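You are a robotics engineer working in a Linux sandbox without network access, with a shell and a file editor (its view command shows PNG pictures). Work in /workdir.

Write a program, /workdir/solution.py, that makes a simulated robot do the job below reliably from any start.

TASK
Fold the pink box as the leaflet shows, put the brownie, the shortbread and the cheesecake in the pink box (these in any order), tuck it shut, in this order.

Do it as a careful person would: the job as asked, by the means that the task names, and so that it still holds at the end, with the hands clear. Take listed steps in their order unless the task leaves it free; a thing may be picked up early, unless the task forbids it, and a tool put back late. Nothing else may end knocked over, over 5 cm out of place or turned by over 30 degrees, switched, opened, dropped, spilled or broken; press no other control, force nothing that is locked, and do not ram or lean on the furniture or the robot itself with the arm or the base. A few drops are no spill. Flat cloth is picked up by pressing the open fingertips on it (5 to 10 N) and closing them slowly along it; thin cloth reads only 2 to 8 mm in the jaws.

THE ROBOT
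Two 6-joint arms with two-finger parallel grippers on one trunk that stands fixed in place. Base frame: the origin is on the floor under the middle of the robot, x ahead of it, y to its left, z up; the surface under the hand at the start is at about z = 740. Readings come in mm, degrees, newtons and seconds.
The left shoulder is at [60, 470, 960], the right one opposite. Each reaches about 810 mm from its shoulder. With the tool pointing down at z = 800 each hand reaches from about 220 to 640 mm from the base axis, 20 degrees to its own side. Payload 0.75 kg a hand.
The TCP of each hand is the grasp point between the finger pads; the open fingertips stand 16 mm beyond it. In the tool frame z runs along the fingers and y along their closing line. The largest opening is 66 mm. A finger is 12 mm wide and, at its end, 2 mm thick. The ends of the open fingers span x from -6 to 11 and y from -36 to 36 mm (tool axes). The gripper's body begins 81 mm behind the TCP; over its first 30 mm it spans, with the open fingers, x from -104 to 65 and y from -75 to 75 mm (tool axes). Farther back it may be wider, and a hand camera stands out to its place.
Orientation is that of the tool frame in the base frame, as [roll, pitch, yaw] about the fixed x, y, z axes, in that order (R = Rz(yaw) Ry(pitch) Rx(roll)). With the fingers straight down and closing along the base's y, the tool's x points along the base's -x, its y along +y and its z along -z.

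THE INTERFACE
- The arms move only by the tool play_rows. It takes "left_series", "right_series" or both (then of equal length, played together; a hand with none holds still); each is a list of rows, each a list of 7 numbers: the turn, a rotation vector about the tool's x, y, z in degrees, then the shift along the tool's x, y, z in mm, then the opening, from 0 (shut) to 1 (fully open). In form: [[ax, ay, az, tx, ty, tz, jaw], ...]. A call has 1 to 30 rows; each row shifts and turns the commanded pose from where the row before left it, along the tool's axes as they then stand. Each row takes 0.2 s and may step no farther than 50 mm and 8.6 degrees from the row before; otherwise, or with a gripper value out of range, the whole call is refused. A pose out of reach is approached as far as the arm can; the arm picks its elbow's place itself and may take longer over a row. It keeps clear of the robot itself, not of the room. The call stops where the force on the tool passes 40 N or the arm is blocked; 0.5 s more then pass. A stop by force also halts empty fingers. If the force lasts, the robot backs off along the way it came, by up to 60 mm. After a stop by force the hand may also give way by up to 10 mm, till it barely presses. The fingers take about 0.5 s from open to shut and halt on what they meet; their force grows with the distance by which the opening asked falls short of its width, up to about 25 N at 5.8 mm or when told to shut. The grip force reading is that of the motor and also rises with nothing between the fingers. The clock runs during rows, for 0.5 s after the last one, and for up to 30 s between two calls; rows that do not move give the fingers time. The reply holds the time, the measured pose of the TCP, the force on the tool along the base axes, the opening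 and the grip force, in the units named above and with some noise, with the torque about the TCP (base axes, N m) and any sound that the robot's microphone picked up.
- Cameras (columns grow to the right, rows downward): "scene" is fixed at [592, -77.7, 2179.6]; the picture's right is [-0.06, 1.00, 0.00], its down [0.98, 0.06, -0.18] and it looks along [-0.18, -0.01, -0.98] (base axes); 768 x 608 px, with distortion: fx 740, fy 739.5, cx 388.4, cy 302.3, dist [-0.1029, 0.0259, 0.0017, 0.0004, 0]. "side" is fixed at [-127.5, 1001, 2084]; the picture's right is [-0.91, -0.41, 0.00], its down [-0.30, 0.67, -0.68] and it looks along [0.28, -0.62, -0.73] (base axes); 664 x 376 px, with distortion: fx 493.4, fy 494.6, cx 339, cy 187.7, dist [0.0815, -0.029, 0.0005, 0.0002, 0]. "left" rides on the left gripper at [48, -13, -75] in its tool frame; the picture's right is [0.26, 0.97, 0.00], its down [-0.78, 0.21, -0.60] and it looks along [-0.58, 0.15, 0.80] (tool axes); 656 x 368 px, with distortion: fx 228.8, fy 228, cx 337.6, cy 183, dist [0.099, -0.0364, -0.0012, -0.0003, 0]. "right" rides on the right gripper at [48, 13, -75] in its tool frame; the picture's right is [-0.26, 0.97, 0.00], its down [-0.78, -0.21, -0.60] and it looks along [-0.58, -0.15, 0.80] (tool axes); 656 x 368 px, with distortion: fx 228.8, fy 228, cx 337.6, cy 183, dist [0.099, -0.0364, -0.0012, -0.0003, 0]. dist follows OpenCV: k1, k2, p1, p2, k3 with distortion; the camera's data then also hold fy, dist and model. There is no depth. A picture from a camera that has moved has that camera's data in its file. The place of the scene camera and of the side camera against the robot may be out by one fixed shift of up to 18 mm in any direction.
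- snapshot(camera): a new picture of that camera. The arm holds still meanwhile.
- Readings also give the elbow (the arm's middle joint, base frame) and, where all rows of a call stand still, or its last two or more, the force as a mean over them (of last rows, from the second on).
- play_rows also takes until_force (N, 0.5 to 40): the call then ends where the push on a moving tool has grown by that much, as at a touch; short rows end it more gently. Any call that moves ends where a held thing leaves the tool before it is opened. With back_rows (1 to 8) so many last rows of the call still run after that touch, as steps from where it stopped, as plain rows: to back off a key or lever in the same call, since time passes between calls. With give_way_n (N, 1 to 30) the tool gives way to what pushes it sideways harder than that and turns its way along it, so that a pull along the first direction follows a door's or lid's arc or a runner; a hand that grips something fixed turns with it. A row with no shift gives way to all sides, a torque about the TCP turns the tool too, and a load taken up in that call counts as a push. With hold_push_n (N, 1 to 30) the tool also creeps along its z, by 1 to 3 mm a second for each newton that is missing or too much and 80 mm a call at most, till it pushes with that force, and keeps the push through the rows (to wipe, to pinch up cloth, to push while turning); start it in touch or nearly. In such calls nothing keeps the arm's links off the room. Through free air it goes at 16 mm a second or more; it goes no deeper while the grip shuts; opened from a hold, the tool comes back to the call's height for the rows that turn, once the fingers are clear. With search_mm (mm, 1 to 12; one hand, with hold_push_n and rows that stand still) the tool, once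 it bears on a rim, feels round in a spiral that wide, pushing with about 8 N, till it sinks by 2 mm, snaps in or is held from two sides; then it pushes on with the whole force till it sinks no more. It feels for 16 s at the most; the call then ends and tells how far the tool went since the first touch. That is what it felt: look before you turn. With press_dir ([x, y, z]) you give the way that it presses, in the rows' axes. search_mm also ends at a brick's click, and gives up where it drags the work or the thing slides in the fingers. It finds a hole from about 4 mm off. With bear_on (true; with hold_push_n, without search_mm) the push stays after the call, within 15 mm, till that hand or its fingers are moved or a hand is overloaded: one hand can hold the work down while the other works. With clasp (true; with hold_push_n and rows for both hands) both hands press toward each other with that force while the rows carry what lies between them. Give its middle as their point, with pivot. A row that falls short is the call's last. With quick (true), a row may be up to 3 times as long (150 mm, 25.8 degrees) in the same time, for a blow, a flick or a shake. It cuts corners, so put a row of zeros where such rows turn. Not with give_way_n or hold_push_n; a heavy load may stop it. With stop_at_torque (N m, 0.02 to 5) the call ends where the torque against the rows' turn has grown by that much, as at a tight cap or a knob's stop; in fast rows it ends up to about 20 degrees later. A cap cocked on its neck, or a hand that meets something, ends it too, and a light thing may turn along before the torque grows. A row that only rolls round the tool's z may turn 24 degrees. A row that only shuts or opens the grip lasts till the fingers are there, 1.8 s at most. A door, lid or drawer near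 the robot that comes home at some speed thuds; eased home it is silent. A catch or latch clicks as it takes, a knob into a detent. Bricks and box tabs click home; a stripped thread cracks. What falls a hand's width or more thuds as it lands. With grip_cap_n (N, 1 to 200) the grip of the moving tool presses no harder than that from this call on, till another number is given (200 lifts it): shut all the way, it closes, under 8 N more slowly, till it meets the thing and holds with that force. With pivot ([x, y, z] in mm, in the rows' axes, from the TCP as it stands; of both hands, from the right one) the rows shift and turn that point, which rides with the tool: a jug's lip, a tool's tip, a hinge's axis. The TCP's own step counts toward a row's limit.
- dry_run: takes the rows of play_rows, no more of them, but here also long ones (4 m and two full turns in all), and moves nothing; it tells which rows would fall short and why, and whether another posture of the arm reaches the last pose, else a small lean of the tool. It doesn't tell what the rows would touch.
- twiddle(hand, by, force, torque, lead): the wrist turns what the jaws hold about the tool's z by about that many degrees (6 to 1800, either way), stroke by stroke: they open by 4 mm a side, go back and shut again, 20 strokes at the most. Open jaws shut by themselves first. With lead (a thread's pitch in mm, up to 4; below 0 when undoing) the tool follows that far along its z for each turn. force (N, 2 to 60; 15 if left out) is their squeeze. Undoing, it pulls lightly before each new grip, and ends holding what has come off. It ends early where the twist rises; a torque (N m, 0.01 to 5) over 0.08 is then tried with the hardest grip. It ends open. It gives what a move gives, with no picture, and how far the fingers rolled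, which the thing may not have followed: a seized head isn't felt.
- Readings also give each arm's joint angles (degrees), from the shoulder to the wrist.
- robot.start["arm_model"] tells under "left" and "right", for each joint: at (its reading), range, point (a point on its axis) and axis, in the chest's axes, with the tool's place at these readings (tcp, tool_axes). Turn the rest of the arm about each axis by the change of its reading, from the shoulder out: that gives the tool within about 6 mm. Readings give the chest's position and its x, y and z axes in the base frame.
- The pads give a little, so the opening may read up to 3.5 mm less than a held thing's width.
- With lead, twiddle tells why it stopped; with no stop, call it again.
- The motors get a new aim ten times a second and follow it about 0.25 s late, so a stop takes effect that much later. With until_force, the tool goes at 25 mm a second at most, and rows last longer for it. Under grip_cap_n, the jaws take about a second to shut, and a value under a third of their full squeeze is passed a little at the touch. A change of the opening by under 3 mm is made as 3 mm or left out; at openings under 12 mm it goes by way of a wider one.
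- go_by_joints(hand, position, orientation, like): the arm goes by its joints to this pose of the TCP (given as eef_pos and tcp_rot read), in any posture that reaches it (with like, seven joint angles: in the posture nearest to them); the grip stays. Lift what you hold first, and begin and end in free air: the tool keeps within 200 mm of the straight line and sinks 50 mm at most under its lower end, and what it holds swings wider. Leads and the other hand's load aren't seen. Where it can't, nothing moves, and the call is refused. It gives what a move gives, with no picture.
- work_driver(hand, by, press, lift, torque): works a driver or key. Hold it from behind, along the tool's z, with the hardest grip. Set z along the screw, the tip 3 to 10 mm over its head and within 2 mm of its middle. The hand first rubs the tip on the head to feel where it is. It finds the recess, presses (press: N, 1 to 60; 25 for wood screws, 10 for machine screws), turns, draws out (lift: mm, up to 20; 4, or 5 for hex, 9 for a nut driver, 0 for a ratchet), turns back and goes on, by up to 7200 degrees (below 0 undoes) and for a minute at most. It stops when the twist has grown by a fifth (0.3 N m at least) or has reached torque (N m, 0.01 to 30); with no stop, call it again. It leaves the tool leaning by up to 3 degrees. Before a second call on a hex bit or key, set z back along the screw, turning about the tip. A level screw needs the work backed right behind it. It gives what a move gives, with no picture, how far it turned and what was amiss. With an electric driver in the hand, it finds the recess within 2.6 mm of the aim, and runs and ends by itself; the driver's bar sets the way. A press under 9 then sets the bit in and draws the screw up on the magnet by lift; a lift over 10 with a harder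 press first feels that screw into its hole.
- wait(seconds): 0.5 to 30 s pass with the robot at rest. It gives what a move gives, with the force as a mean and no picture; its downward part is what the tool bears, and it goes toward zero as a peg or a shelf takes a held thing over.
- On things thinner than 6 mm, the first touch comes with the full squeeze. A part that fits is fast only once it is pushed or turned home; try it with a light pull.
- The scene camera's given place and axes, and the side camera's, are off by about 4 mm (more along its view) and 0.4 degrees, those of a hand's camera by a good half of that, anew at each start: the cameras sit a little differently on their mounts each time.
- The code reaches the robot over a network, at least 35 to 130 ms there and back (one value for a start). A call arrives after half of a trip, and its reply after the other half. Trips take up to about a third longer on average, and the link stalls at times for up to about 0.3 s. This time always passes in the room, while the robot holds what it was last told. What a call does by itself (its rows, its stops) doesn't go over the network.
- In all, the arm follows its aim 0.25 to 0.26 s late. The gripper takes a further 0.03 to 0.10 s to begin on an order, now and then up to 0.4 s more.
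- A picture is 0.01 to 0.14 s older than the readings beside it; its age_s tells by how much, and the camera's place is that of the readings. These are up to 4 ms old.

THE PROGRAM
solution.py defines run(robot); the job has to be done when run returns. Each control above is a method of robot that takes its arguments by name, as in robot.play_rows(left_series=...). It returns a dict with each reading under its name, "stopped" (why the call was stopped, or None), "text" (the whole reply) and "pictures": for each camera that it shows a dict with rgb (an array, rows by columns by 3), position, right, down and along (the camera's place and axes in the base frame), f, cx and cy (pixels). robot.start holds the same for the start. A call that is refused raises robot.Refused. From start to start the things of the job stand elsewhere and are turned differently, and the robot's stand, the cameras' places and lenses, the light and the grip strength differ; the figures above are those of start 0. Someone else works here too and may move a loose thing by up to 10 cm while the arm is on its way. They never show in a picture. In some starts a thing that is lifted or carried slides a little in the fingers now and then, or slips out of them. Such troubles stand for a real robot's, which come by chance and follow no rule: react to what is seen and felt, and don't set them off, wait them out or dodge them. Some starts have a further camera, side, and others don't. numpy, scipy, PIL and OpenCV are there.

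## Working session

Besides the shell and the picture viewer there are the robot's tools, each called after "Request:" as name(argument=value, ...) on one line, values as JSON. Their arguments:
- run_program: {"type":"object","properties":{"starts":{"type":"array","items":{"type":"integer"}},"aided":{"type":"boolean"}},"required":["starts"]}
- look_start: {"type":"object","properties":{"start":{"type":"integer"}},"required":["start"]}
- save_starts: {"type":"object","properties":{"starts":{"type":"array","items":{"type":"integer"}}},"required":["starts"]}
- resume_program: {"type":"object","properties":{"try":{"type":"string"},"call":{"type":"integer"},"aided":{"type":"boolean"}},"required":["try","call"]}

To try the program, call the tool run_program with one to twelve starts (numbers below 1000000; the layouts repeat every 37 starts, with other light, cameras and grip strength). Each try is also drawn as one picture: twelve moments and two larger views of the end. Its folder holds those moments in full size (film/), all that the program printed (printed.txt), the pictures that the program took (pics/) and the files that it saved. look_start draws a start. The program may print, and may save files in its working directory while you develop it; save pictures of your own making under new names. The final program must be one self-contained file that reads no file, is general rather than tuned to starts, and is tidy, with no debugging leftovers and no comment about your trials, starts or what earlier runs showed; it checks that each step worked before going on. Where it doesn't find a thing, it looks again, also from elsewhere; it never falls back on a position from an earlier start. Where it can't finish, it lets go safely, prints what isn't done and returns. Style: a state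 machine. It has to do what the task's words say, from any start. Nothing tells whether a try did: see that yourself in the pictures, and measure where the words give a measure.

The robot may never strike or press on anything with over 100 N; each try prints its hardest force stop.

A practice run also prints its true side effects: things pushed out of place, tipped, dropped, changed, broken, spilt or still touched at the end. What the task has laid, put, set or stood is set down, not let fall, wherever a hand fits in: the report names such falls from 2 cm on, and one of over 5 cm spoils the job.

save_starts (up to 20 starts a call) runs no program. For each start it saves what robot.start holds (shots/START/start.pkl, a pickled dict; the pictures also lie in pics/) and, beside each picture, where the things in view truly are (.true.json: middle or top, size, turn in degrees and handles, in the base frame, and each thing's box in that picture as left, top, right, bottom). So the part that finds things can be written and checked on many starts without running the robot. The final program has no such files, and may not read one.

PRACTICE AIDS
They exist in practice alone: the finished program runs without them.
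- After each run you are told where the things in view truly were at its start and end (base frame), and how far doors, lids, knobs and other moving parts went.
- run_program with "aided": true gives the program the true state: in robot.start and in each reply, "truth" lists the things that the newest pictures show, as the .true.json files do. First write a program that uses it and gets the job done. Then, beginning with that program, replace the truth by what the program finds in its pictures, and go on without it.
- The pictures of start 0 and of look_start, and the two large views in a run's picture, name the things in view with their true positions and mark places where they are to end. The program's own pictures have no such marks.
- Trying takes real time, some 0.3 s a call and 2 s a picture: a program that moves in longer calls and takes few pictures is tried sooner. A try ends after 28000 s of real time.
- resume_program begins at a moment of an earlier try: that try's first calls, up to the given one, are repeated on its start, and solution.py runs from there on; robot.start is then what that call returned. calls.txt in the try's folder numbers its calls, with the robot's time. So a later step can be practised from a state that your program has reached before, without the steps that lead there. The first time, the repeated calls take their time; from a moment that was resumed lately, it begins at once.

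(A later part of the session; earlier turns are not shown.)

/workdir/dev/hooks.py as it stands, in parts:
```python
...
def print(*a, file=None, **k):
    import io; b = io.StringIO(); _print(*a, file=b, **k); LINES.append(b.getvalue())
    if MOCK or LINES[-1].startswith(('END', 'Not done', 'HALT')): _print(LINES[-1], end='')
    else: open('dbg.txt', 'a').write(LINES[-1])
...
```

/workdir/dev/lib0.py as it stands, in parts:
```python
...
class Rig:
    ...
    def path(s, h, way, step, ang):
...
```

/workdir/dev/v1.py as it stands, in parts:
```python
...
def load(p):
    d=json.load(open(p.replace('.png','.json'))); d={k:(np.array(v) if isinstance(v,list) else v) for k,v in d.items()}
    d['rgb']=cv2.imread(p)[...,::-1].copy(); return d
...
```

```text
truly, at the start (base frame, mm): pink box middle [353.0, -283.0, 741.0], turned 177.0 degrees; brownie middle [332.0, 76.0, 751.0], turned 149.0 degrees; pink box inside top [353.0, -285.0, 743.0], turned 177.0 degrees; shortbread middle [510.0, 84.0, 749.0], turned -118.0 degrees; cheesecake middle [572.0, -79.0, 751.0], turned -32.0 degrees; pink box back wall middle [347.0, -405.0, 741.0], turned to -0.0 degrees (shut 90.0, open 0.0); pink box left back ear middle [464.0, -411.0, 741.0], turned to 0.0 degrees (shut 90.0, open 0.0); pink box lid middle [341.0, -522.0, 741.0], turned to 0.0 degrees (shut 90.0, open 0.0); pink box inner wall middle [362.0, -104.0, 741.0], turned to 0.0 degrees (shut 90.0, open 0.0); pink box left side middle [470.0, -289.0, 741.0], turned to 0.0 degrees (shut 90.0, open 0.0); pink box left lid wing middle [448.0, -531.0, 741.0], turned to 0.0 degrees (shut 90.0, open 0.0); pink box wall top middle [361.0, -132.0, 741.0], turned to -0.0 degrees (shut 90.0, open 0.0); pink box right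 back ear middle [230.0, -399.0, 741.0], turned to 0.0 degrees (shut 90.0, open 0.0); pink box front wall middle [359.0, -161.0, 741.0], turned to -0.0 degrees (shut 90.0, open 0.0); pink box right lid wing middle [234.0, -520.0, 741.0], turned to 0.0 degrees (shut 90.0, open 0.0); pink box right side middle [236.0, -277.0, 741.0], turned to 0.0 degrees (shut 90.0, open 0.0)
truly, at the end (base frame, mm): pink box middle [372.0, 28.0, 741.0], turned 178.0 degrees; brownie middle [363.0, -3.0, 754.0], turned 178.0 degrees; pink box inside top [371.0, 26.0, 743.0], turned 178.0 degrees; shortbread middle [336.0, 66.0, 752.0], turned -2.0 degrees; cheesecake middle [414.0, 63.0, 754.0], turned -1.0 degrees; brass vane wheel middle [624.0, 580.0, 805.0], turned -90.0 degrees; chime parts board middle [586.0, 635.0, 786.0], turned -90.0 degrees; pink box wall top middle [374.0, 121.0, 793.0], turned to 88.3 degrees (shut 90.0, open 0.0); pink box right front ear middle [312.0, 123.0, 767.0], turned to 89.6 degrees (shut 90.0, open 0.0); pink box front wall middle [374.0, 125.0, 767.0], turned to 89.4 degrees (shut 90.0, open 0.0)
truly, parts that move: pink box back wall turns from 90 (shut) to 0 (open) degrees: -0 at the start, -0.7 to 90.5 on the way, 86.9 at the end; pink box left back ear turns from 90 (shut) to 0 (open) degrees: 0 at the start, -5.3 to 151.9 on the way, 89.4 at the end; pink box lid turns from 90 (shut) to 0 (open) degrees: 0 at the start, -1.5 to 93 on the way, 93 at the end; pink box inner wall turns from 90 (shut) to 0 (open) degrees: 0 at the start, -0.2 to 125.2 on the way, 90.9 at the end; pink box left side turns from 90 (shut) to 0 (open) degrees: 0 at the start, 0 to 138.1 on the way, 89.3 at the end; pink box left lid wing turns from 90 (shut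) to 0 (open) degrees: 0 at the start, 0 to 151.9 on the way, 89.9 at the end; pink box wall top turns from 90 (shut) to 0 (open) degrees: -0 at the start, -0 to 90.9 on the way, 88.3 at the end; pink box right back ear turns from 90 (shut) to 0 (open) degrees: 0 at the start, -5.2 to 152.7 on the way, 89.4 at the end
Done: survey the table
Done: calibrate the arms
Done: set the cakes aside
Done: lay the blank straight
Done: raise the far side
Done: raise the near side
Done: turn in the far back ear
Done: turn in the near back ear
Done: turn in the near front ear
Done: turn in the far front ear
Done: raise the inner wall
Done: lock the front wall
Done: press its rim level
Done: raise the far wing
Done: raise the flap
Done: raise the near wing
Done: square the near back ear
Done: square the far back ear
Done: raise the back wall
Done: put in the cheesecake
Done: put in the shortbread
Done: put in the brownie
Done: tuck the box shut

start 707: the program ran to its end; ended at 3174 s after 1270 calls; force stops 0; side effects: none; picture: runs/121_start707/film.png
truly, at the start (base frame, mm): pink box middle [390.0, -278.0, 741.0], turned 154.0 degrees; brownie middle [319.0, 41.0, 751.0], turned -158.0 degrees; pink box inside top [390.0, -279.0, 743.0], turned 154.0 degrees; shortbread middle [480.0, -10.0, 749.0], turned -171.0 degrees; cheesecake middle [427.0, 67.0, 751.0], turned 89.0 degrees; pink box right side middle [285.0, -226.0, 741.0], turned to 0.0 degrees (shut 90.0, open 0.0); pink box back wall middle [336.0, -387.0, 741.0], turned to -0.0 degrees (shut 90.0, open 0.0); pink box front wall middle [445.0, -168.0, 741.0], turned to -0.0 degrees (shut 90.0, open 0.0); pink box right back ear middle [231.0, -335.0, 741.0], turned to 0.0 degrees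 (shut 90.0, open 0.0); pink box left side middle [495.0, -330.0, 741.0], turned to 0.0 degrees (shut 90.0, open 0.0); pink box right front ear middle [340.0, -116.0, 741.0], turned to -0.0 degrees (shut 90.0, open 0.0); pink box wall top middle [457.0, -142.0, 741.0], turned to -0.0 degrees (shut 90.0, open 0.0); pink box left back ear middle [441.0, -439.0, 741.0], turned to 0.0 degrees (shut 90.0, open 0.0); pink box inner wall middle [470.0, -117.0, 741.0], turned to 0.0 degrees (shut 90.0, open 0.0); pink box left front ear middle [550.0, -220.0, 741.0], turned to -0.0 degrees (shut 90.0, open 0.0); pink box lid middle [284.0, -492.0, 741.0], turned to 0.0 degrees (shut 90.0, open 0.0)
truly, at the end (base frame, mm): pink box middle [371.0, 24.0, 741.0], turned 180.0 degrees; brownie middle [361.0, -4.0, 754.0], turned -91.0 degrees; pink box inside top [371.0, 22.0, 743.0], turned 180.0 degrees; shortbread middle [329.0, 59.0, 752.0], turned -1.0 degrees; cheesecake middle [412.0, 58.0, 754.0], turned 179.0 degrees; brass vane wheel middle [574.0, 630.0, 805.0], turned -90.0 degrees; steel bell bracket middle [459.0, 750.0, 779.0], turned -90.0 degrees; chime parts board middle [536.0, 685.0, 786.0], turned -90.0 degrees; pink box wall top middle [371.0, 118.0, 793.0], turned to 87.6 degrees (shut 90.0, open 0.0); pink box right front ear middle [309.0, 118.0, 767.0], turned to 89.6 degrees (shut 90.0, open 0.0); pink box front wall middle [371.0, 121.0, 767.0], turned to 89.4 degrees (shut 90.0, open 0.0)
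truly, parts that move: pink box right side turns from 90 (shut) to 0 (open) degrees: 0 at the start, 0 to 137.4 on the way, 89.3 at the end; pink box back wall turns from 90 (shut) to 0 (open) degrees: -0 at the start, -1.5 to 90.5 on the way, 86.9 at the end; pink box front wall turns from 90 (shut) to 0 (open) degrees: -0 at the start, -0.2 to 91.2 on the way, 89.4 at the end; pink box right back ear turns from 90 (shut) to 0 (open) degrees: 0 at the start, -4.2 to 154.5 on the way, 89.4 at the end; pink box left side turns from 90 (shut) to 0 (open) degrees: 0 at the start, 0 to 137.2 on the way, 89.4 at the end; pink box right front ear turns from 90 (shut) to 0 (open) degrees: -0 at the start, -4.1 to 139 on the way, 89.6 at the end; pink box wall top turns from 90 (shut) to 0 (open) degrees: -0 at the start, -0 to 90.3 on the way, 87.6 at the end; pink box left back ear turns from 90 (shut) to 0 (open) degrees: 0 at the start, -3.9 to 152.5 on the way, 89.5 at the end
Done: survey the table
Done: calibrate the arms
Done: set the cakes aside
Done: lay the blank straight
Done: raise the far side
Done: raise the near side
Done: turn in the far back ear
Done: turn in the near back ear
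Done: turn in the near front ear
Done: turn in the far front ear
Done: raise the inner wall
Done: lock the front wall
Done: press its rim level
Done: raise the far wing
Done: raise the flap
Done: raise the near wing
Done: square the near back ear
Done: square the far back ear
Done: raise the back wall
Done: put in the cheesecake
Done: put in the shortbread
Done: put in the brownie
Done: tuck the box shut

start 708: the program ran to its end; ended at 2664 s after 1013 calls; force stops 0; side effects: none; picture: runs/121_start708/film.png
truly, at the start (base frame, mm): pink box middle [378.0, -94.0, 741.0], turned -175.0 degrees; brownie middle [416.0, 212.0, 751.0], turned -138.0 degrees; pink box inside top [378.0, -96.0, 743.0], turned -175.0 degrees; shortbread middle [358.0, 323.0, 749.0], turned 161.0 degrees; cheesecake middle [648.0, 286.0, 751.0], turned -109.0 degrees; pink box right side middle [262.0, -104.0, 741.0], turned to 0.0 degrees (shut 90.0, open 0.0); pink box right front ear middle [251.0, 18.0, 741.0], turned to -0.0 degrees (shut 90.0, open 0.0); pink box front wall middle [368.0, 28.0, 741.0], turned to -0.0 degrees (shut 90.0, open 0.0); pink box wall top middle [365.0, 56.0, 741.0], turned to -0.0 degrees (shut 90.0, open 0.0); pink box inner wall middle [363.0, 85.0, 741.0], turned to 0.0 degrees (shut 90.0, open 0.0); pink box right back ear middle [272.0, -226.0, 741.0], turned to 0.0 degrees (shut 90.0, open 0.0); pink box back wall middle [389.0, -216.0, 741.0], turned to -0.0 degrees (shut 90.0, open 0.0); pink box left side middle [495.0, -84.0, 741.0], turned to 0.0 degrees (shut 90.0, open 0.0); pink box left front ear middle [484.0, 38.0, 741.0], turned to -0.0 degrees (shut 90.0, open 0.0); pink box left back ear middle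 [506.0, -205.0, 741.0], turned to 0.0 degrees (shut 90.0, open 0.0); pink box right lid wing middle [293.0, -345.0, 741.0], turned to 0.0 degrees (shut 90.0, open 0.0)
truly, at the end (base frame, mm): pink box middle [370.0, 25.0, 741.0], turned 179.0 degrees; brownie middle [363.0, -7.0, 754.0], turned -91.0 degrees; pink box inside top [370.0, 24.0, 743.0], turned 179.0 degrees; shortbread middle [334.0, 58.0, 752.0], turned 179.0 degrees; cheesecake middle [409.0, 58.0, 754.0], turned -2.0 degrees; pink box wall top middle [373.0, 119.0, 793.0], turned to 88.6 degrees (shut 90.0, open 0.0); pink box right front ear middle [310.0, 120.0, 767.0], turned to 89.6 degrees (shut 90.0, open 0.0); pink box front wall middle [373.0, 122.0, 767.0], turned to 89.4 degrees (shut 90.0, open 0.0); pink box inner wall middle [373.0, 115.0, 768.0], turned to 90.6 degrees (shut 90.0, open 0.0)
truly, parts that move: pink box right side turns from 90 (shut) to 0 (open) degrees: 0 at the start, 0 to 138.8 on the way, 89.5 at the end; pink box right front ear turns from 90 (shut) to 0 (open) degrees: -0 at the start, -6.3 to 138.9 on the way, 89.6 at the end; pink box front wall turns from 90 (shut) to 0 (open) degrees: -0 at the start, -1 to 91.3 on the way, 89.4 at the end; pink box wall top turns from 90 (shut) to 0 (open) degrees: -0 at the start, -0 to 93.9 on the way, 88.6 at the end; pink box inner wall turns from 90 (shut) to 0 (open) degrees: 0 at the start, 0 to 124.7 on the way, 90.6 at the end; pink box right back ear turns from 90 (shut) to 0 (open) degrees: 0 at the start, -6.5 to 152 on the way, 89.4 at the end; pink box back wall turns from 90 (shut) to 0 (open) degrees: -0 at the start, -0.7 to 90.5 on the way, 87.2 at the end; pink box left side turns from 90 (shut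) to 0 (open) degrees: 0 at the start, 0 to 138.3 on the way, 89.5 at the end
Done: survey the table
Done: calibrate the arms
Done: set the cakes aside
Done: lay the blank straight
Done: raise the far side
Done: raise the near side
Done: turn in the far back ear
Done: turn in the near back ear
Done: turn in the near front ear
Done: turn in the far front ear
Done: raise the inner wall
Done: lock the front wall
Done: press its rim level
Done: raise the far wing
Done: raise the flap
Done: raise the near wing
Done: square the near back ear
Done: square the far back ear
Done: raise the back wall
Done: put in the cheesecake
Done: put in the shortbread
Done: put in the brownie
Done: tuck the box shut

start 709: the program ran to its end; ended at 2715 s after 1055 calls; force stops 0; side effects: none; picture: runs/121_start709/film.png
truly, at the start (base frame, mm): pink box middle [341.0, -159.0, 741.0], turned -169.0 degrees; brownie middle [320.0, 125.0, 751.0], turned 178.0 degrees; pink box inside top [341.0, -161.0, 743.0], turned -169.0 degrees; shortbread middle [396.0, 205.0, 749.0], turned 170.0 degrees; cheesecake middle [626.0, 87.0, 751.0], turned -130.0 degrees; pink box front wall middle [316.0, -40.0, 741.0], turned to -0.0 degrees (shut 90.0, open 0.0); pink box right side middle [226.0, -183.0, 741.0], turned to 0.0 degrees (shut 90.0, open 0.0); pink box wall top middle [311.0, -11.0, 741.0], turned to -0.0 degrees (shut 90.0, open 0.0); pink box left side middle [455.0, -136.0, 741.0], turned to 0.0 degrees (shut 90.0, open 0.0); pink box right front ear middle [202.0, -63.0, 741.0], turned to -0.0 degrees (shut 90.0, open 0.0); pink box back wall middle [365.0, -279.0, 741.0], turned to -0.0 degrees (shut 90.0, open 0.0); pink box inner wall middle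 [305.0, 17.0, 741.0], turned to 0.0 degrees (shut 90.0, open 0.0); pink box left front ear middle [431.0, -16.0, 741.0], turned to -0.0 degrees (shut 90.0, open 0.0); pink box right back ear middle [250.0, -302.0, 741.0], turned to 0.0 degrees (shut 90.0, open 0.0); pink box left back ear middle [480.0, -256.0, 741.0], turned to 0.0 degrees (shut 90.0, open 0.0); pink box lid middle [388.0, -394.0, 741.0], turned to 0.0 degrees (shut 90.0, open 0.0)
truly, at the end (base frame, mm): pink box middle [367.0, 15.0, 741.0], turned 177.0 degrees; brownie middle [357.0, -13.0, 754.0], turned -94.0 degrees; pink box inside top [367.0, 13.0, 743.0], turned 177.0 degrees; shortbread middle [331.0, 50.0, 752.0], turned 176.0 degrees; cheesecake middle [409.0, 45.0, 754.0], turned -4.0 degrees; pink box wall top middle [372.0, 108.0, 792.0], turned to 90.6 degrees (shut 90.0, open 0.0); brass vane wheel middle [624.0, 680.0, 805.0], turned -90.0 degrees; pink box right front ear middle [310.0, 112.0, 767.0], turned to 89.6 degrees (shut 90.0, open 0.0); pink box front wall middle [372.0, 112.0, 767.0], turned to 89.4 degrees (shut 90.0, open 0.0)
truly, parts that move: pink box front wall turns from 90 (shut) to 0 (open) degrees: -0 at the start, -0.4 to 90.6 on the way, 89.4 at the end; pink box right side turns from 90 (shut) to 0 (open) degrees: 0 at the start, 0 to 136.9 on the way, 89.4 at the end; pink box wall top turns from 90 (shut) to 0 (open) degrees: -0 at the start, -0 to 94.5 on the way, 90.6 at the end; pink box left side turns from 90 (shut) to 0 (open) degrees: 0 at the start, 0 to 137.7 on the way, 89.4 at the end; pink box right front ear turns from 90 (shut) to 0 (open) degrees: -0 at the start, -3.4 to 140.3 on the way, 89.6 at the end; pink box back wall turns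 from 90 (shut) to 0 (open) degrees: -0 at the start, -1 to 90.5 on the way, 87.2 at the end; pink box inner wall turns from 90 (shut) to 0 (open) degrees: 0 at the start, -0.2 to 124.3 on the way, 88.6 at the end; pink box left front ear turns from 90 (shut) to 0 (open) degrees: -0 at the start, -4.5 to 136.5 on the way, 89.6 at the end
Done: survey the table
Done: calibrate the arms
Done: set the cakes aside
Done: lay the blank straight
Done: raise the far side
Done: raise the near side
Done: turn in the far back ear
Done: turn in the near back ear
Done: turn in the near front ear
Done: turn in the far front ear
Done: raise the inner wall
Done: lock the front wall
Done: press its rim level
Done: raise the far wing
Done: raise the flap
Done: raise the near wing
Done: square the near back ear
Done: square the far back ear
Done: raise the back wall
Done: put in the cheesecake
Done: put in the shortbread
Done: put in the brownie
Done: tuck the box shut

start 710: the program ran to its end; ended at 2821 s after 1105 calls; force stops 0; side effects: none; picture: runs/121_start710/film.png
truly, at the start (base frame, mm): pink box middle [469.0, -137.0, 741.0], turned -164.0 degrees; brownie middle [543.0, 261.0, 751.0], turned -163.0 degrees; pink box inside top [470.0, -139.0, 743.0], turned -164.0 degrees; shortbread middle [419.0, 211.0, 749.0], turned -73.0 degrees; cheesecake middle [537.0, 175.0, 751.0], turned -172.0 degrees; pink box right side middle [356.0, -169.0, 741.0], turned to 0.0 degrees (shut 90.0, open 0.0); pink box right front ear middle [323.0, -51.0, 741.0], turned to -0.0 degrees (shut 90.0, open 0.0); pink box inner wall middle [421.0, 36.0, 741.0], turned to 0.0 degrees (shut 90.0, open 0.0); pink box wall top middle [428.0, 8.0, 741.0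], turned to -0.0 degrees (shut 90.0, open 0.0); pink box front wall middle [436.0, -19.0, 741.0], turned to -0.0 degrees (shut 90.0, open 0.0); pink box right back ear middle [389.0, -286.0, 741.0], turned to 0.0 degrees (shut 90.0, open 0.0); pink box left front ear middle [549.0, 12.0, 741.0], turned to -0.0 degrees (shut 90.0, open 0.0); pink box back wall middle [502.0, -255.0, 741.0], turned to -0.0 degrees (shut 90.0, open 0.0); pink box left side middle [582.0, -106.0, 741.0], turned to 0.0 degrees (shut 90.0, open 0.0); pink box right lid wing middle [431.0, -400.0, 741.0], turned to 0.0 degrees (shut 90.0, open 0.0); pink box left back ear middle [615.0, -223.0, 741.0], turned to 0.0 degrees (shut 90.0, open 0.0)
truly, at the end (base frame, mm): pink box middle [365.0, 24.0, 741.0], turned 179.0 degrees; brownie middle [359.0, -4.0, 754.0], turned -91.0 degrees; pink box inside top [365.0, 23.0, 743.0], turned 179.0 degrees; shortbread middle [331.0, 60.0, 752.0], turned -2.0 degrees; cheesecake middle [405.0, 57.0, 754.0], turned -2.0 degrees; pink box wall top middle [368.0, 118.0, 792.0], turned to 91.0 degrees (shut 90.0, open 0.0); pink box right front ear middle [305.0, 119.0, 767.0], turned to 89.6 degrees (shut 90.0, open 0.0); pink box front wall middle [368.0, 121.0, 767.0], turned to 89.4 degrees (shut 90.0, open 0.0)
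truly, parts that move: pink box right side turns from 90 (shut) to 0 (open) degrees: 0 at the start, 0 to 136.8 on the way, 89.3 at the end; pink box right front ear turns from 90 (shut) to 0 (open) degrees: -0 at the start, -3.2 to 137.9 on the way, 89.6 at the end; pink box inner wall turns from 90 (shut) to 0 (open) degrees: 0 at the start, 0 to 123.2 on the way, 88.2 at the end; pink box wall top turns from 90 (shut) to 0 (open) degrees: -0 at the start, -0.5 to 93.7 on the way, 91 at the end; pink box front wall turns from 90 (shut) to 0 (open) degrees: -0 at the start, -0.5 to 90.9 on the way, 89.4 at the end; pink box right back ear turns from 90 (shut) to 0 (open) degrees: 0 at the start, -3.3 to 152.1 on the way, 89.4 at the end; pink box left front ear turns from 90 (shut) to 0 (open) degrees: -0 at the start, -4.8 to 134.4 on the way, 89.6 at the end; pink box back wall turns from 90 (shut) to 0 (open) degrees: -0 at the start, -1 to 90.5 on the way, 87.2 at the end
Done: survey the table
Done: calibrate the arms
Done: set the cakes aside
Done: lay the blank straight
Done: raise the far side
Done: raise the near side
Done: turn in the far back ear
Done: turn in the near back ear
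Done: turn in the near front ear
Done: turn in the far front ear
Done: raise the inner wall
Done: lock the front wall
Done: press its rim level
Done: raise the far wing
Done: raise the flap
Done: raise the near wing
Done: square the near back ear
Done: square the far back ear
Done: raise the back wall
Done: put in the cheesecake
Done: put in the shortbread
Done: put in the brownie
Done: tuck the box shut

start 711: the program ran to its end; ended at 2803 s after 1050 calls; force stops 1, the hardest at 40 N; side effects: none; picture: runs/121_start711/film.png
truly, at the start (base frame, mm): pink box middle [403.0, -156.0, 741.0], turned 179.0 degrees; brownie middle [291.0, 159.0, 751.0], turned -125.0 degrees; pink box inside top [403.0, -158.0, 743.0], turned 179.0 degrees; shortbread middle [394.0, 163.0, 749.0], turned 60.0 degrees; cheesecake middle [539.0, 135.0, 751.0], turned 57.0 degrees; pink box right side middle [286.0, -154.0, 741.0], turned to 0.0 degrees (shut 90.0, open 0.0); pink box back wall middle [401.0, -278.0, 741.0], turned to -0.0 degrees (shut 90.0, open 0.0); pink box right back ear middle [284.0, -276.0, 741.0], turned to 0.0 degrees (shut 90.0, open 0.0); pink box left side middle [520.0, -158.0, 741.0], turned to 0.0 degrees (shut 90.0, open 0.0); pink box front wall middle [405.0, -34.0, 741.0], turned to -0.0 degrees (shut 90.0, open 0.0); pink box right front ear middle [288.0, -32.0, 741.0], turned to -0.0 degrees (shut 90.0, open 0.0); pink box left back ear middle [518.0, -280.0, 741.0], turned to 0.0 degrees (shut 90.0, open 0.0); pink box wall top middle [405.0, -5.0, 741.0], turned to -0.0 degrees (shut 90.0, open 0.0); pink box left front ear middle [522.0, -35.0, 741.0], turned to -0.0 degrees (shut 90.0, open 0.0);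 pink box inner wall middle [406.0, 24.0, 741.0], turned to 0.0 degrees (shut 90.0, open 0.0); pink box lid middle [399.0, -395.0, 741.0], turned to 0.0 degrees (shut 90.0, open 0.0)
truly, at the end (base frame, mm): pink box middle [366.0, 26.0, 741.0], turned 179.0 degrees; brownie middle [360.0, -4.0, 754.0], turned -90.0 degrees; pink box inside top [366.0, 24.0, 743.0], turned 179.0 degrees; shortbread middle [328.0, 62.0, 752.0], turned 179.0 degrees; cheesecake middle [407.0, 62.0, 754.0], turned 179.0 degrees; brass vane wheel middle [624.0, 630.0, 805.0], turned -90.0 degrees; pink box wall top middle [367.0, 119.0, 793.0], turned to 89.1 degrees (shut 90.0, open 0.0); pink box right front ear middle [305.0, 120.0, 767.0], turned to 89.6 degrees (shut 90.0, open 0.0); steel bell bracket middle [509.0, 750.0, 779.0], turned -90.0 degrees; pink box front wall middle [367.0, 123.0, 767.0], turned to 89.4 degrees (shut 90.0, open 0.0); pink box inner wall middle [367.0, 116.0, 768.0], turned to 90.1 degrees (shut 90.0, open 0.0)
truly, parts that move: pink box right side turns from 90 (shut) to 0 (open) degrees: 0 at the start, 0 to 138.5 on the way, 89.3 at the end; pink box back wall turns from 90 (shut) to 0 (open) degrees: -0 at the start, -1.1 to 89.7 on the way, 87 at the end; pink box right back ear turns from 90 (shut) to 0 (open) degrees: 0 at the start, -6 to 152.9 on the way, 89.5 at the end; pink box left side turns from 90 (shut) to 0 (open) degrees: 0 at the start, 0 to 132.6 on the way, 89.3 at the end; pink box front wall turns from 90 (shut) to 0 (open) degrees: -0 at the start, -1 to 91.4 on the way, 89.4 at the end; pink box right front ear turns from 90 (shut) to 0 (open) degrees: -0 at the start, -5.8 to 141.1 on the way, 89.6 at the end; pink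 box left back ear turns from 90 (shut) to 0 (open) degrees: 0 at the start, -0.2 to 151.6 on the way, 89.4 at the end; pink box wall top turns from 90 (shut) to 0 (open) degrees: -0 at the start, -0 to 94 on the way, 89.1 at the end
Done: survey the table
Done: calibrate the arms
Done: set the cakes aside
Done: lay the blank straight
Done: raise the far side
Done: raise the near side
Done: turn in the far back ear
Done: turn in the near back ear
Done: turn in the near front ear
Done: turn in the far front ear
Done: raise the inner wall
Done: lock the front wall
Done: press its rim level
Done: raise the far wing
Done: raise the flap
Trouble (raise the near wing): stopped in row 4 (right hand): the force on the tool passed its limit at 40 N (the readings are from after the stop)
Done: raise the near wing
Done: square the near back ear
Done: square the far back ear
Done: raise the back wall
Done: put in the cheesecake
Done: put in the shortbread
Done: put in the brownie
Done: tuck the box shut
```

```bash
cd /workdir; ls runs/121_start700/film; ls runs/121_start700/pics | tail -6; cat > dev/endm.py <<'E'
import sys, glob, cv2, numpy as np, os
runs=sorted(glob.glob('/workdir/runs/%s_start*'%sys.argv[1])); tiles=[]
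for r in runs:
    ps=sorted(glob.glob(r+'/pics/*_left.png'), key=lambda p:int(os.path.basename(p).split('_')[0]))[-2:]
    t=np.hstack([cv2.imread(p)[:260,130:520] for p in ps]); t=cv2.resize(t,None,fx=.8,fy=.8,interpolation=cv2.INTER_AREA)
    cv2.putText(t,r.split('start')[-1],(5,20),0,.7,(255,255,255),2); tiles.append(t)
while len(tiles)%3: tiles.append(tiles[0]*0)
cv2.imwrite('/tmp/m.png',np.vstack([np.hstack(tiles[i:i+3]) for i in range(0,len(tiles),3)]))
E
python3 dev/endm.py 121
```

```text
00_0s.png
01_82s.png
02_129s.png
03_271s.png
04_421s.png
05_729s.png
06_901s.png
07_1251s.png
08_1541s.png
09_2118s.png
10_2477s.png
11_2754s.png
984_left.json
984_left.png
986_left.json
986_left.png
992_left.json
992_left.png
```

View /tmp/m.png

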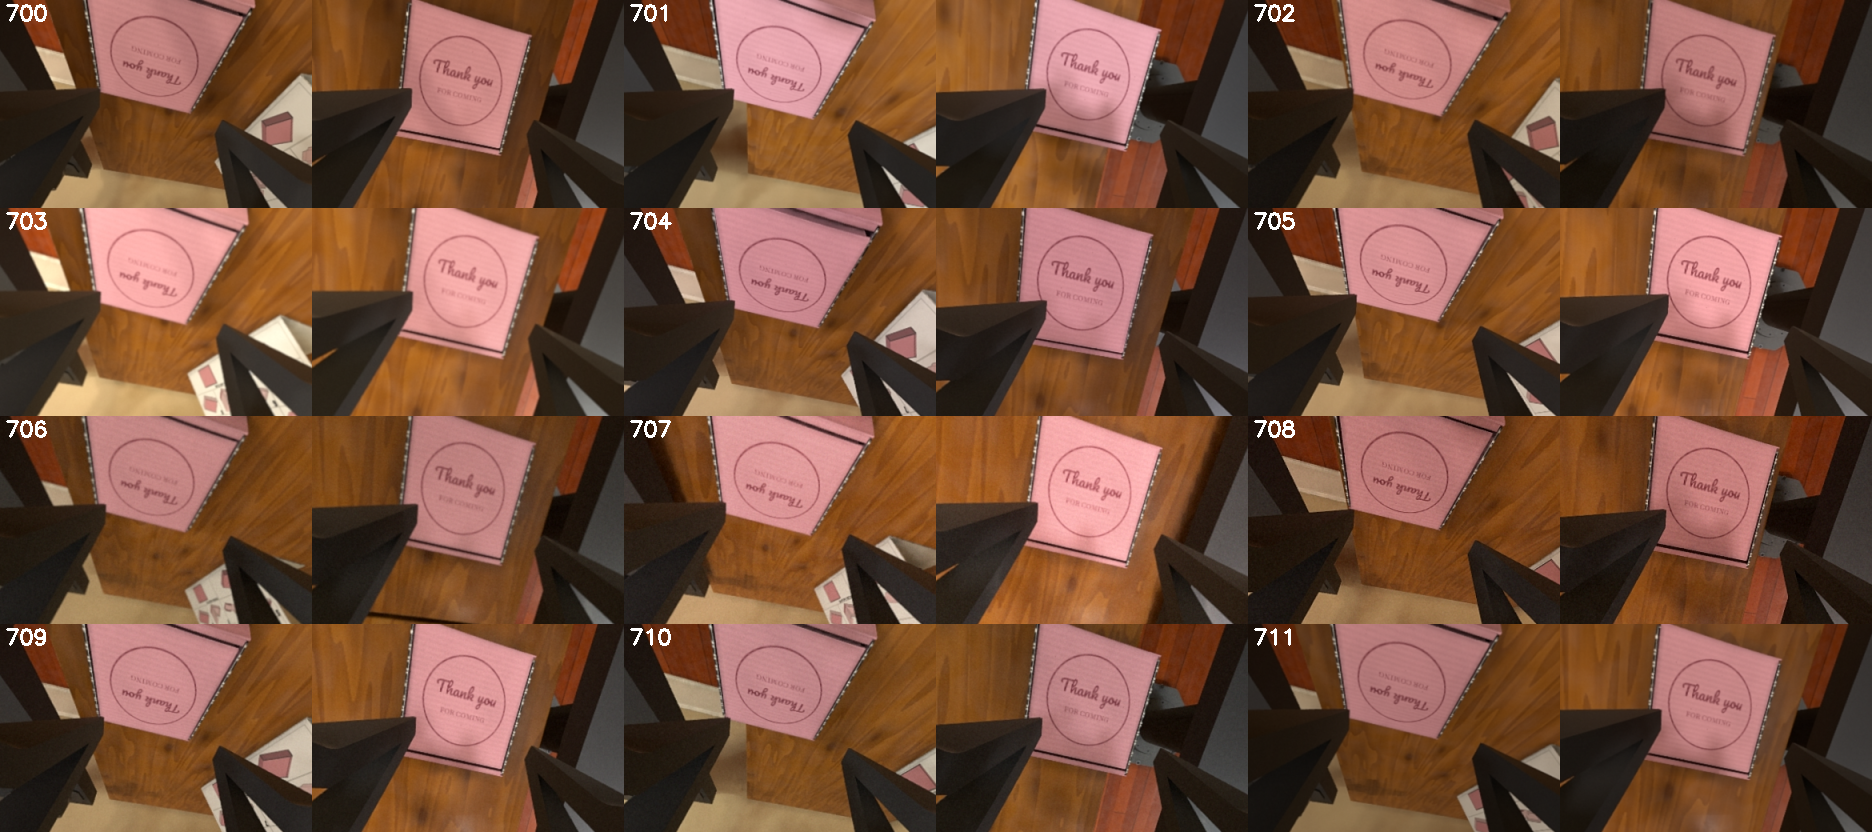

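View /workdir/runs/121_start707/film.png

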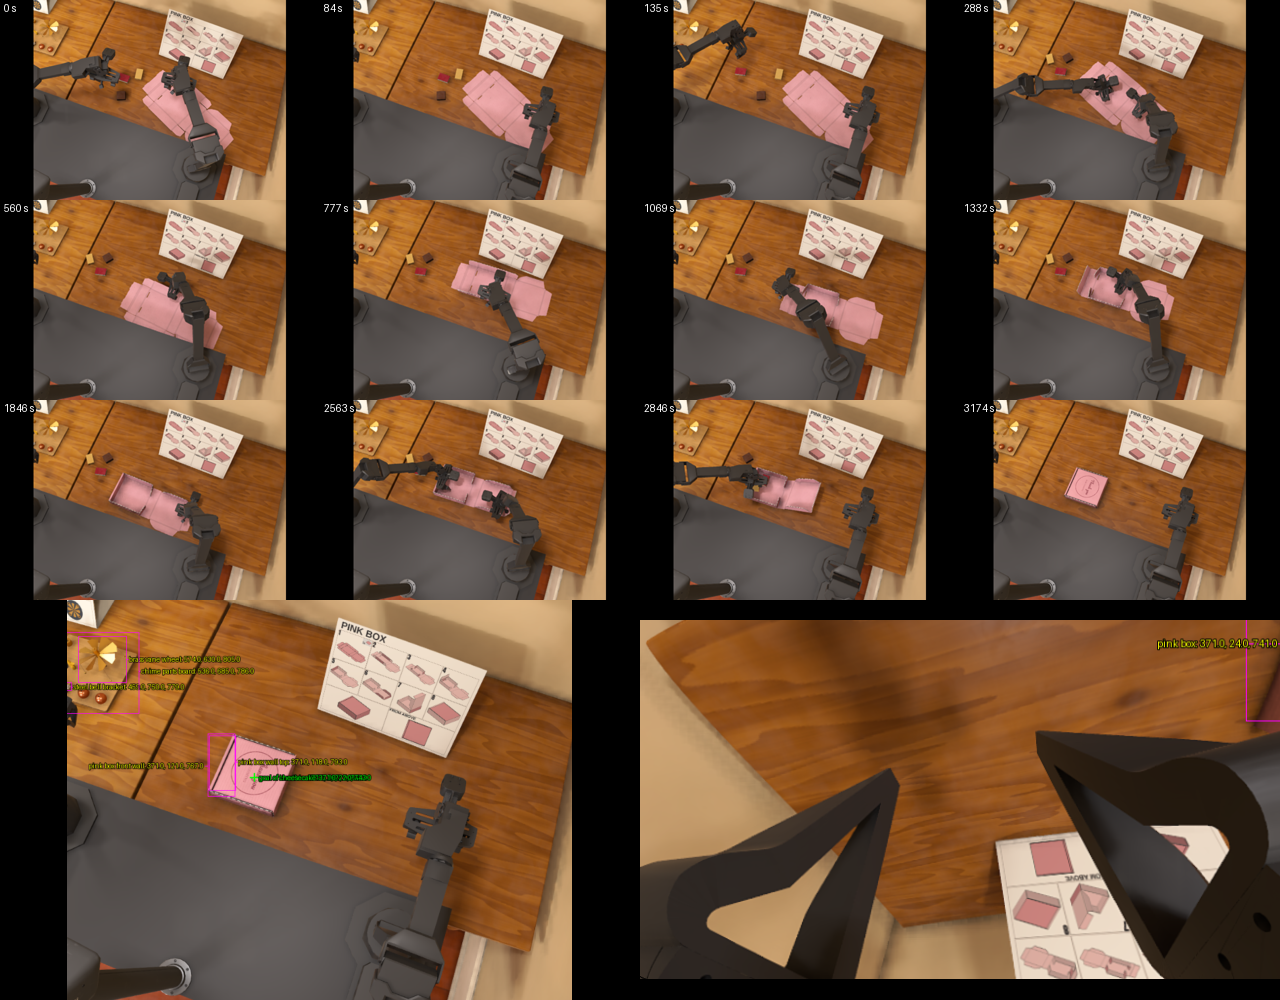

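```bash
cd /workdir; python3 - <<'E'
import glob, cv2, numpy as np, os
rows=[]
for s in (704,706):
    r='runs/121_start%d'%s
    ps=sorted(glob.glob(r+'/pics/*_left.png'), key=lambda p:int(os.path.basename(p).split('_')[0]))
    print([os.path.basename(p) for p in ps[-8:]])
    f=cv2.imread(sorted(glob.glob(r+'/film/*'))[-1]); print(f.shape)
    a=cv2.resize(cv2.imread(ps[-2])[:184,180:500],None,fx=2,fy=2); b=cv2.resize(cv2.imread(ps[-1])[40:224,180:500],None,fx=2,fy=2)
    h,w=f.shape[:2]; c=cv2.resize(f[int(.28*h):int(.62*h), int(.22*w):int(.52*w)],(420,368),interpolation=cv2.INTER_CUBIC)
    rows.append(np.hstack([a,b,c]))
cv2.imwrite('/tmp/m.png',np.vstack(rows))
E
```

```text
['1046_left.png', '1048_left.png', '1050_left.png', '1053_left.png', '1073_left.png', '1076_left.png', '1119_left.png', '1122_left.png']
(400, 640, 3)
['1057_left.png', '1059_left.png', '1083_left.png', '1086_left.png', '1130_left.png', '1133_left.png', '1142_left.png', '1145_left.png']
(400, 640, 3)
```

View /tmp/m.png

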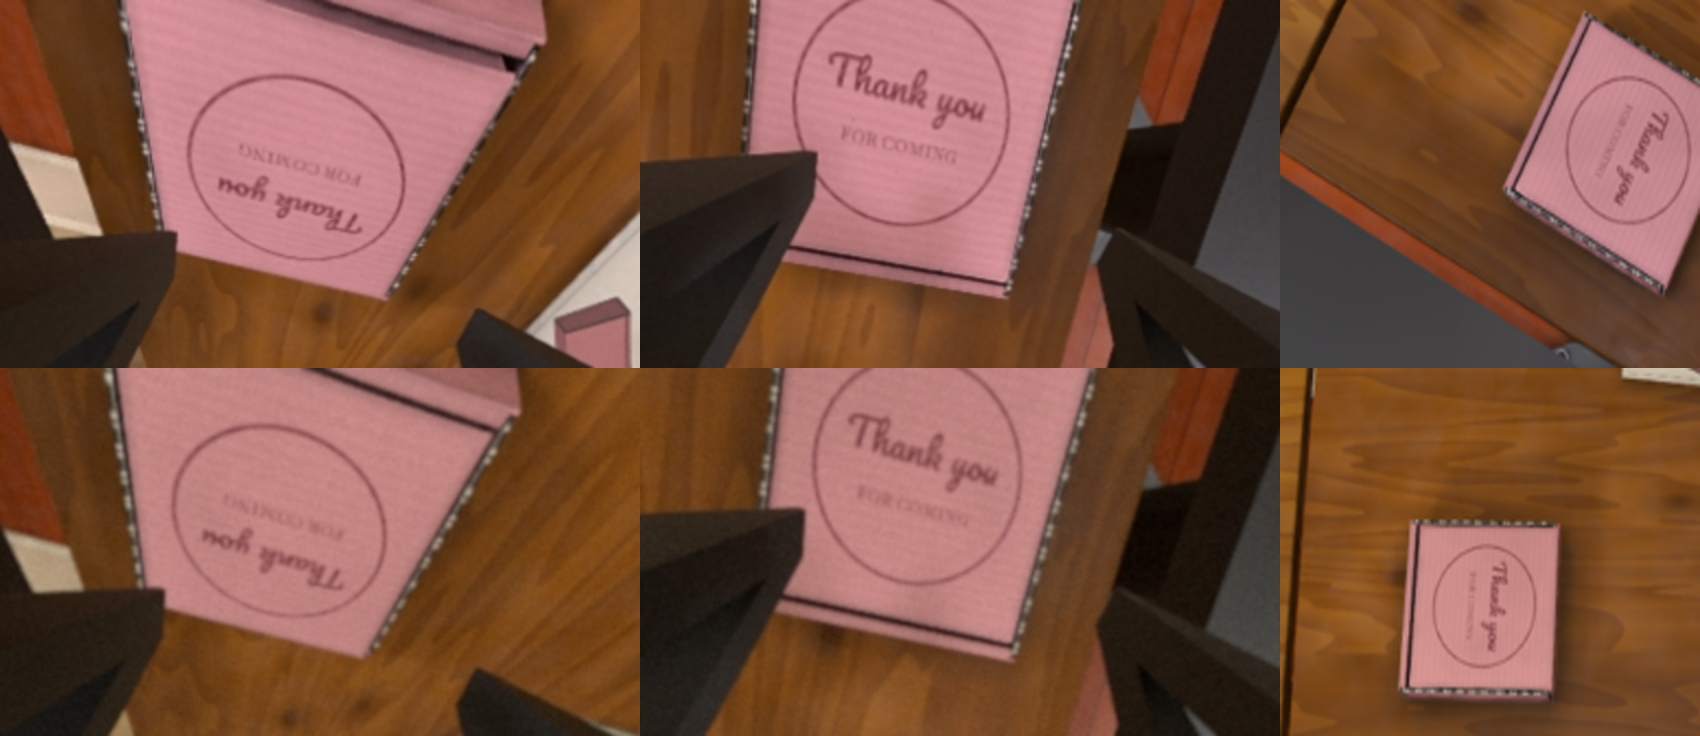

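```bash
cd /workdir; python3 - <<'E'
import pickle, glob, numpy as np
rows=[]
for f in sorted(glob.glob('runs/1[0-2][0-9]_*/log.pkl')):
    try: L=pickle.load(open(f,'rb'))
    except Exception as e: continue
    k=0
    for l in L:
        if l['kind']=='look' and l.get('state')=='tuck the box shut' and 'angles1' in l and 'angles' in l:
            a,t=l['angles1'],l['angles']
            if t['back']+t['lid']>150:
                rows.append((k,a['back']+a['lid'],t['back']+t['lid'],a['flap'],t['flap'],t['back'])); k+=1
R=np.array(rows); np.set_printoptions(precision=1,suppress=True)
for k in range(4):
    r=R[R[:,0]==k]
    if len(r): print(k,len(r),'\n',np.percentile(r[:,1:],[0,5,50,95,100],axis=0))
E
```

```text
0 57 
 [[169.3 170.9  75.9  85.4  85.9]
 [171.8 171.1  77.5  87.8  86.1]
 [175.9 175.8  90.   90.6  87.3]
 [178.9 179.9  90.   93.7  90.2]
 [179.7 182.1  90.   94.5  90.7]]
1 37 
 [[171.5 178.9  77.6  86.   87.1]
 [172.2 179.2  79.7  86.3  87.2]
 [180.  180.4  87.   86.9  87.3]
 [180.  181.6  90.   89.8  90.5]
 [180.  182.   90.   90.4  90.7]]
2 16 
 [[171.5 179.7  79.8  85.9  87.1]
 [172.5 179.9  85.2  86.2  87.2]
 [176.6 180.7  88.5  86.6  87.3]
 [180.  181.6  90.   87.8  88.9]
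 [180.  181.9  90.   89.8  90.6]]
3 1 
 [[171.5 180.8  79.8  86.3  87.3]
 [171.5 180.8  79.8  86.3  87.3]
 [171.5 180.8  79.8  86.3  87.3]
 [171.5 180.8  79.8  86.3  87.3]
 [171.5 180.8  79.8  86.3  87.3]]
```

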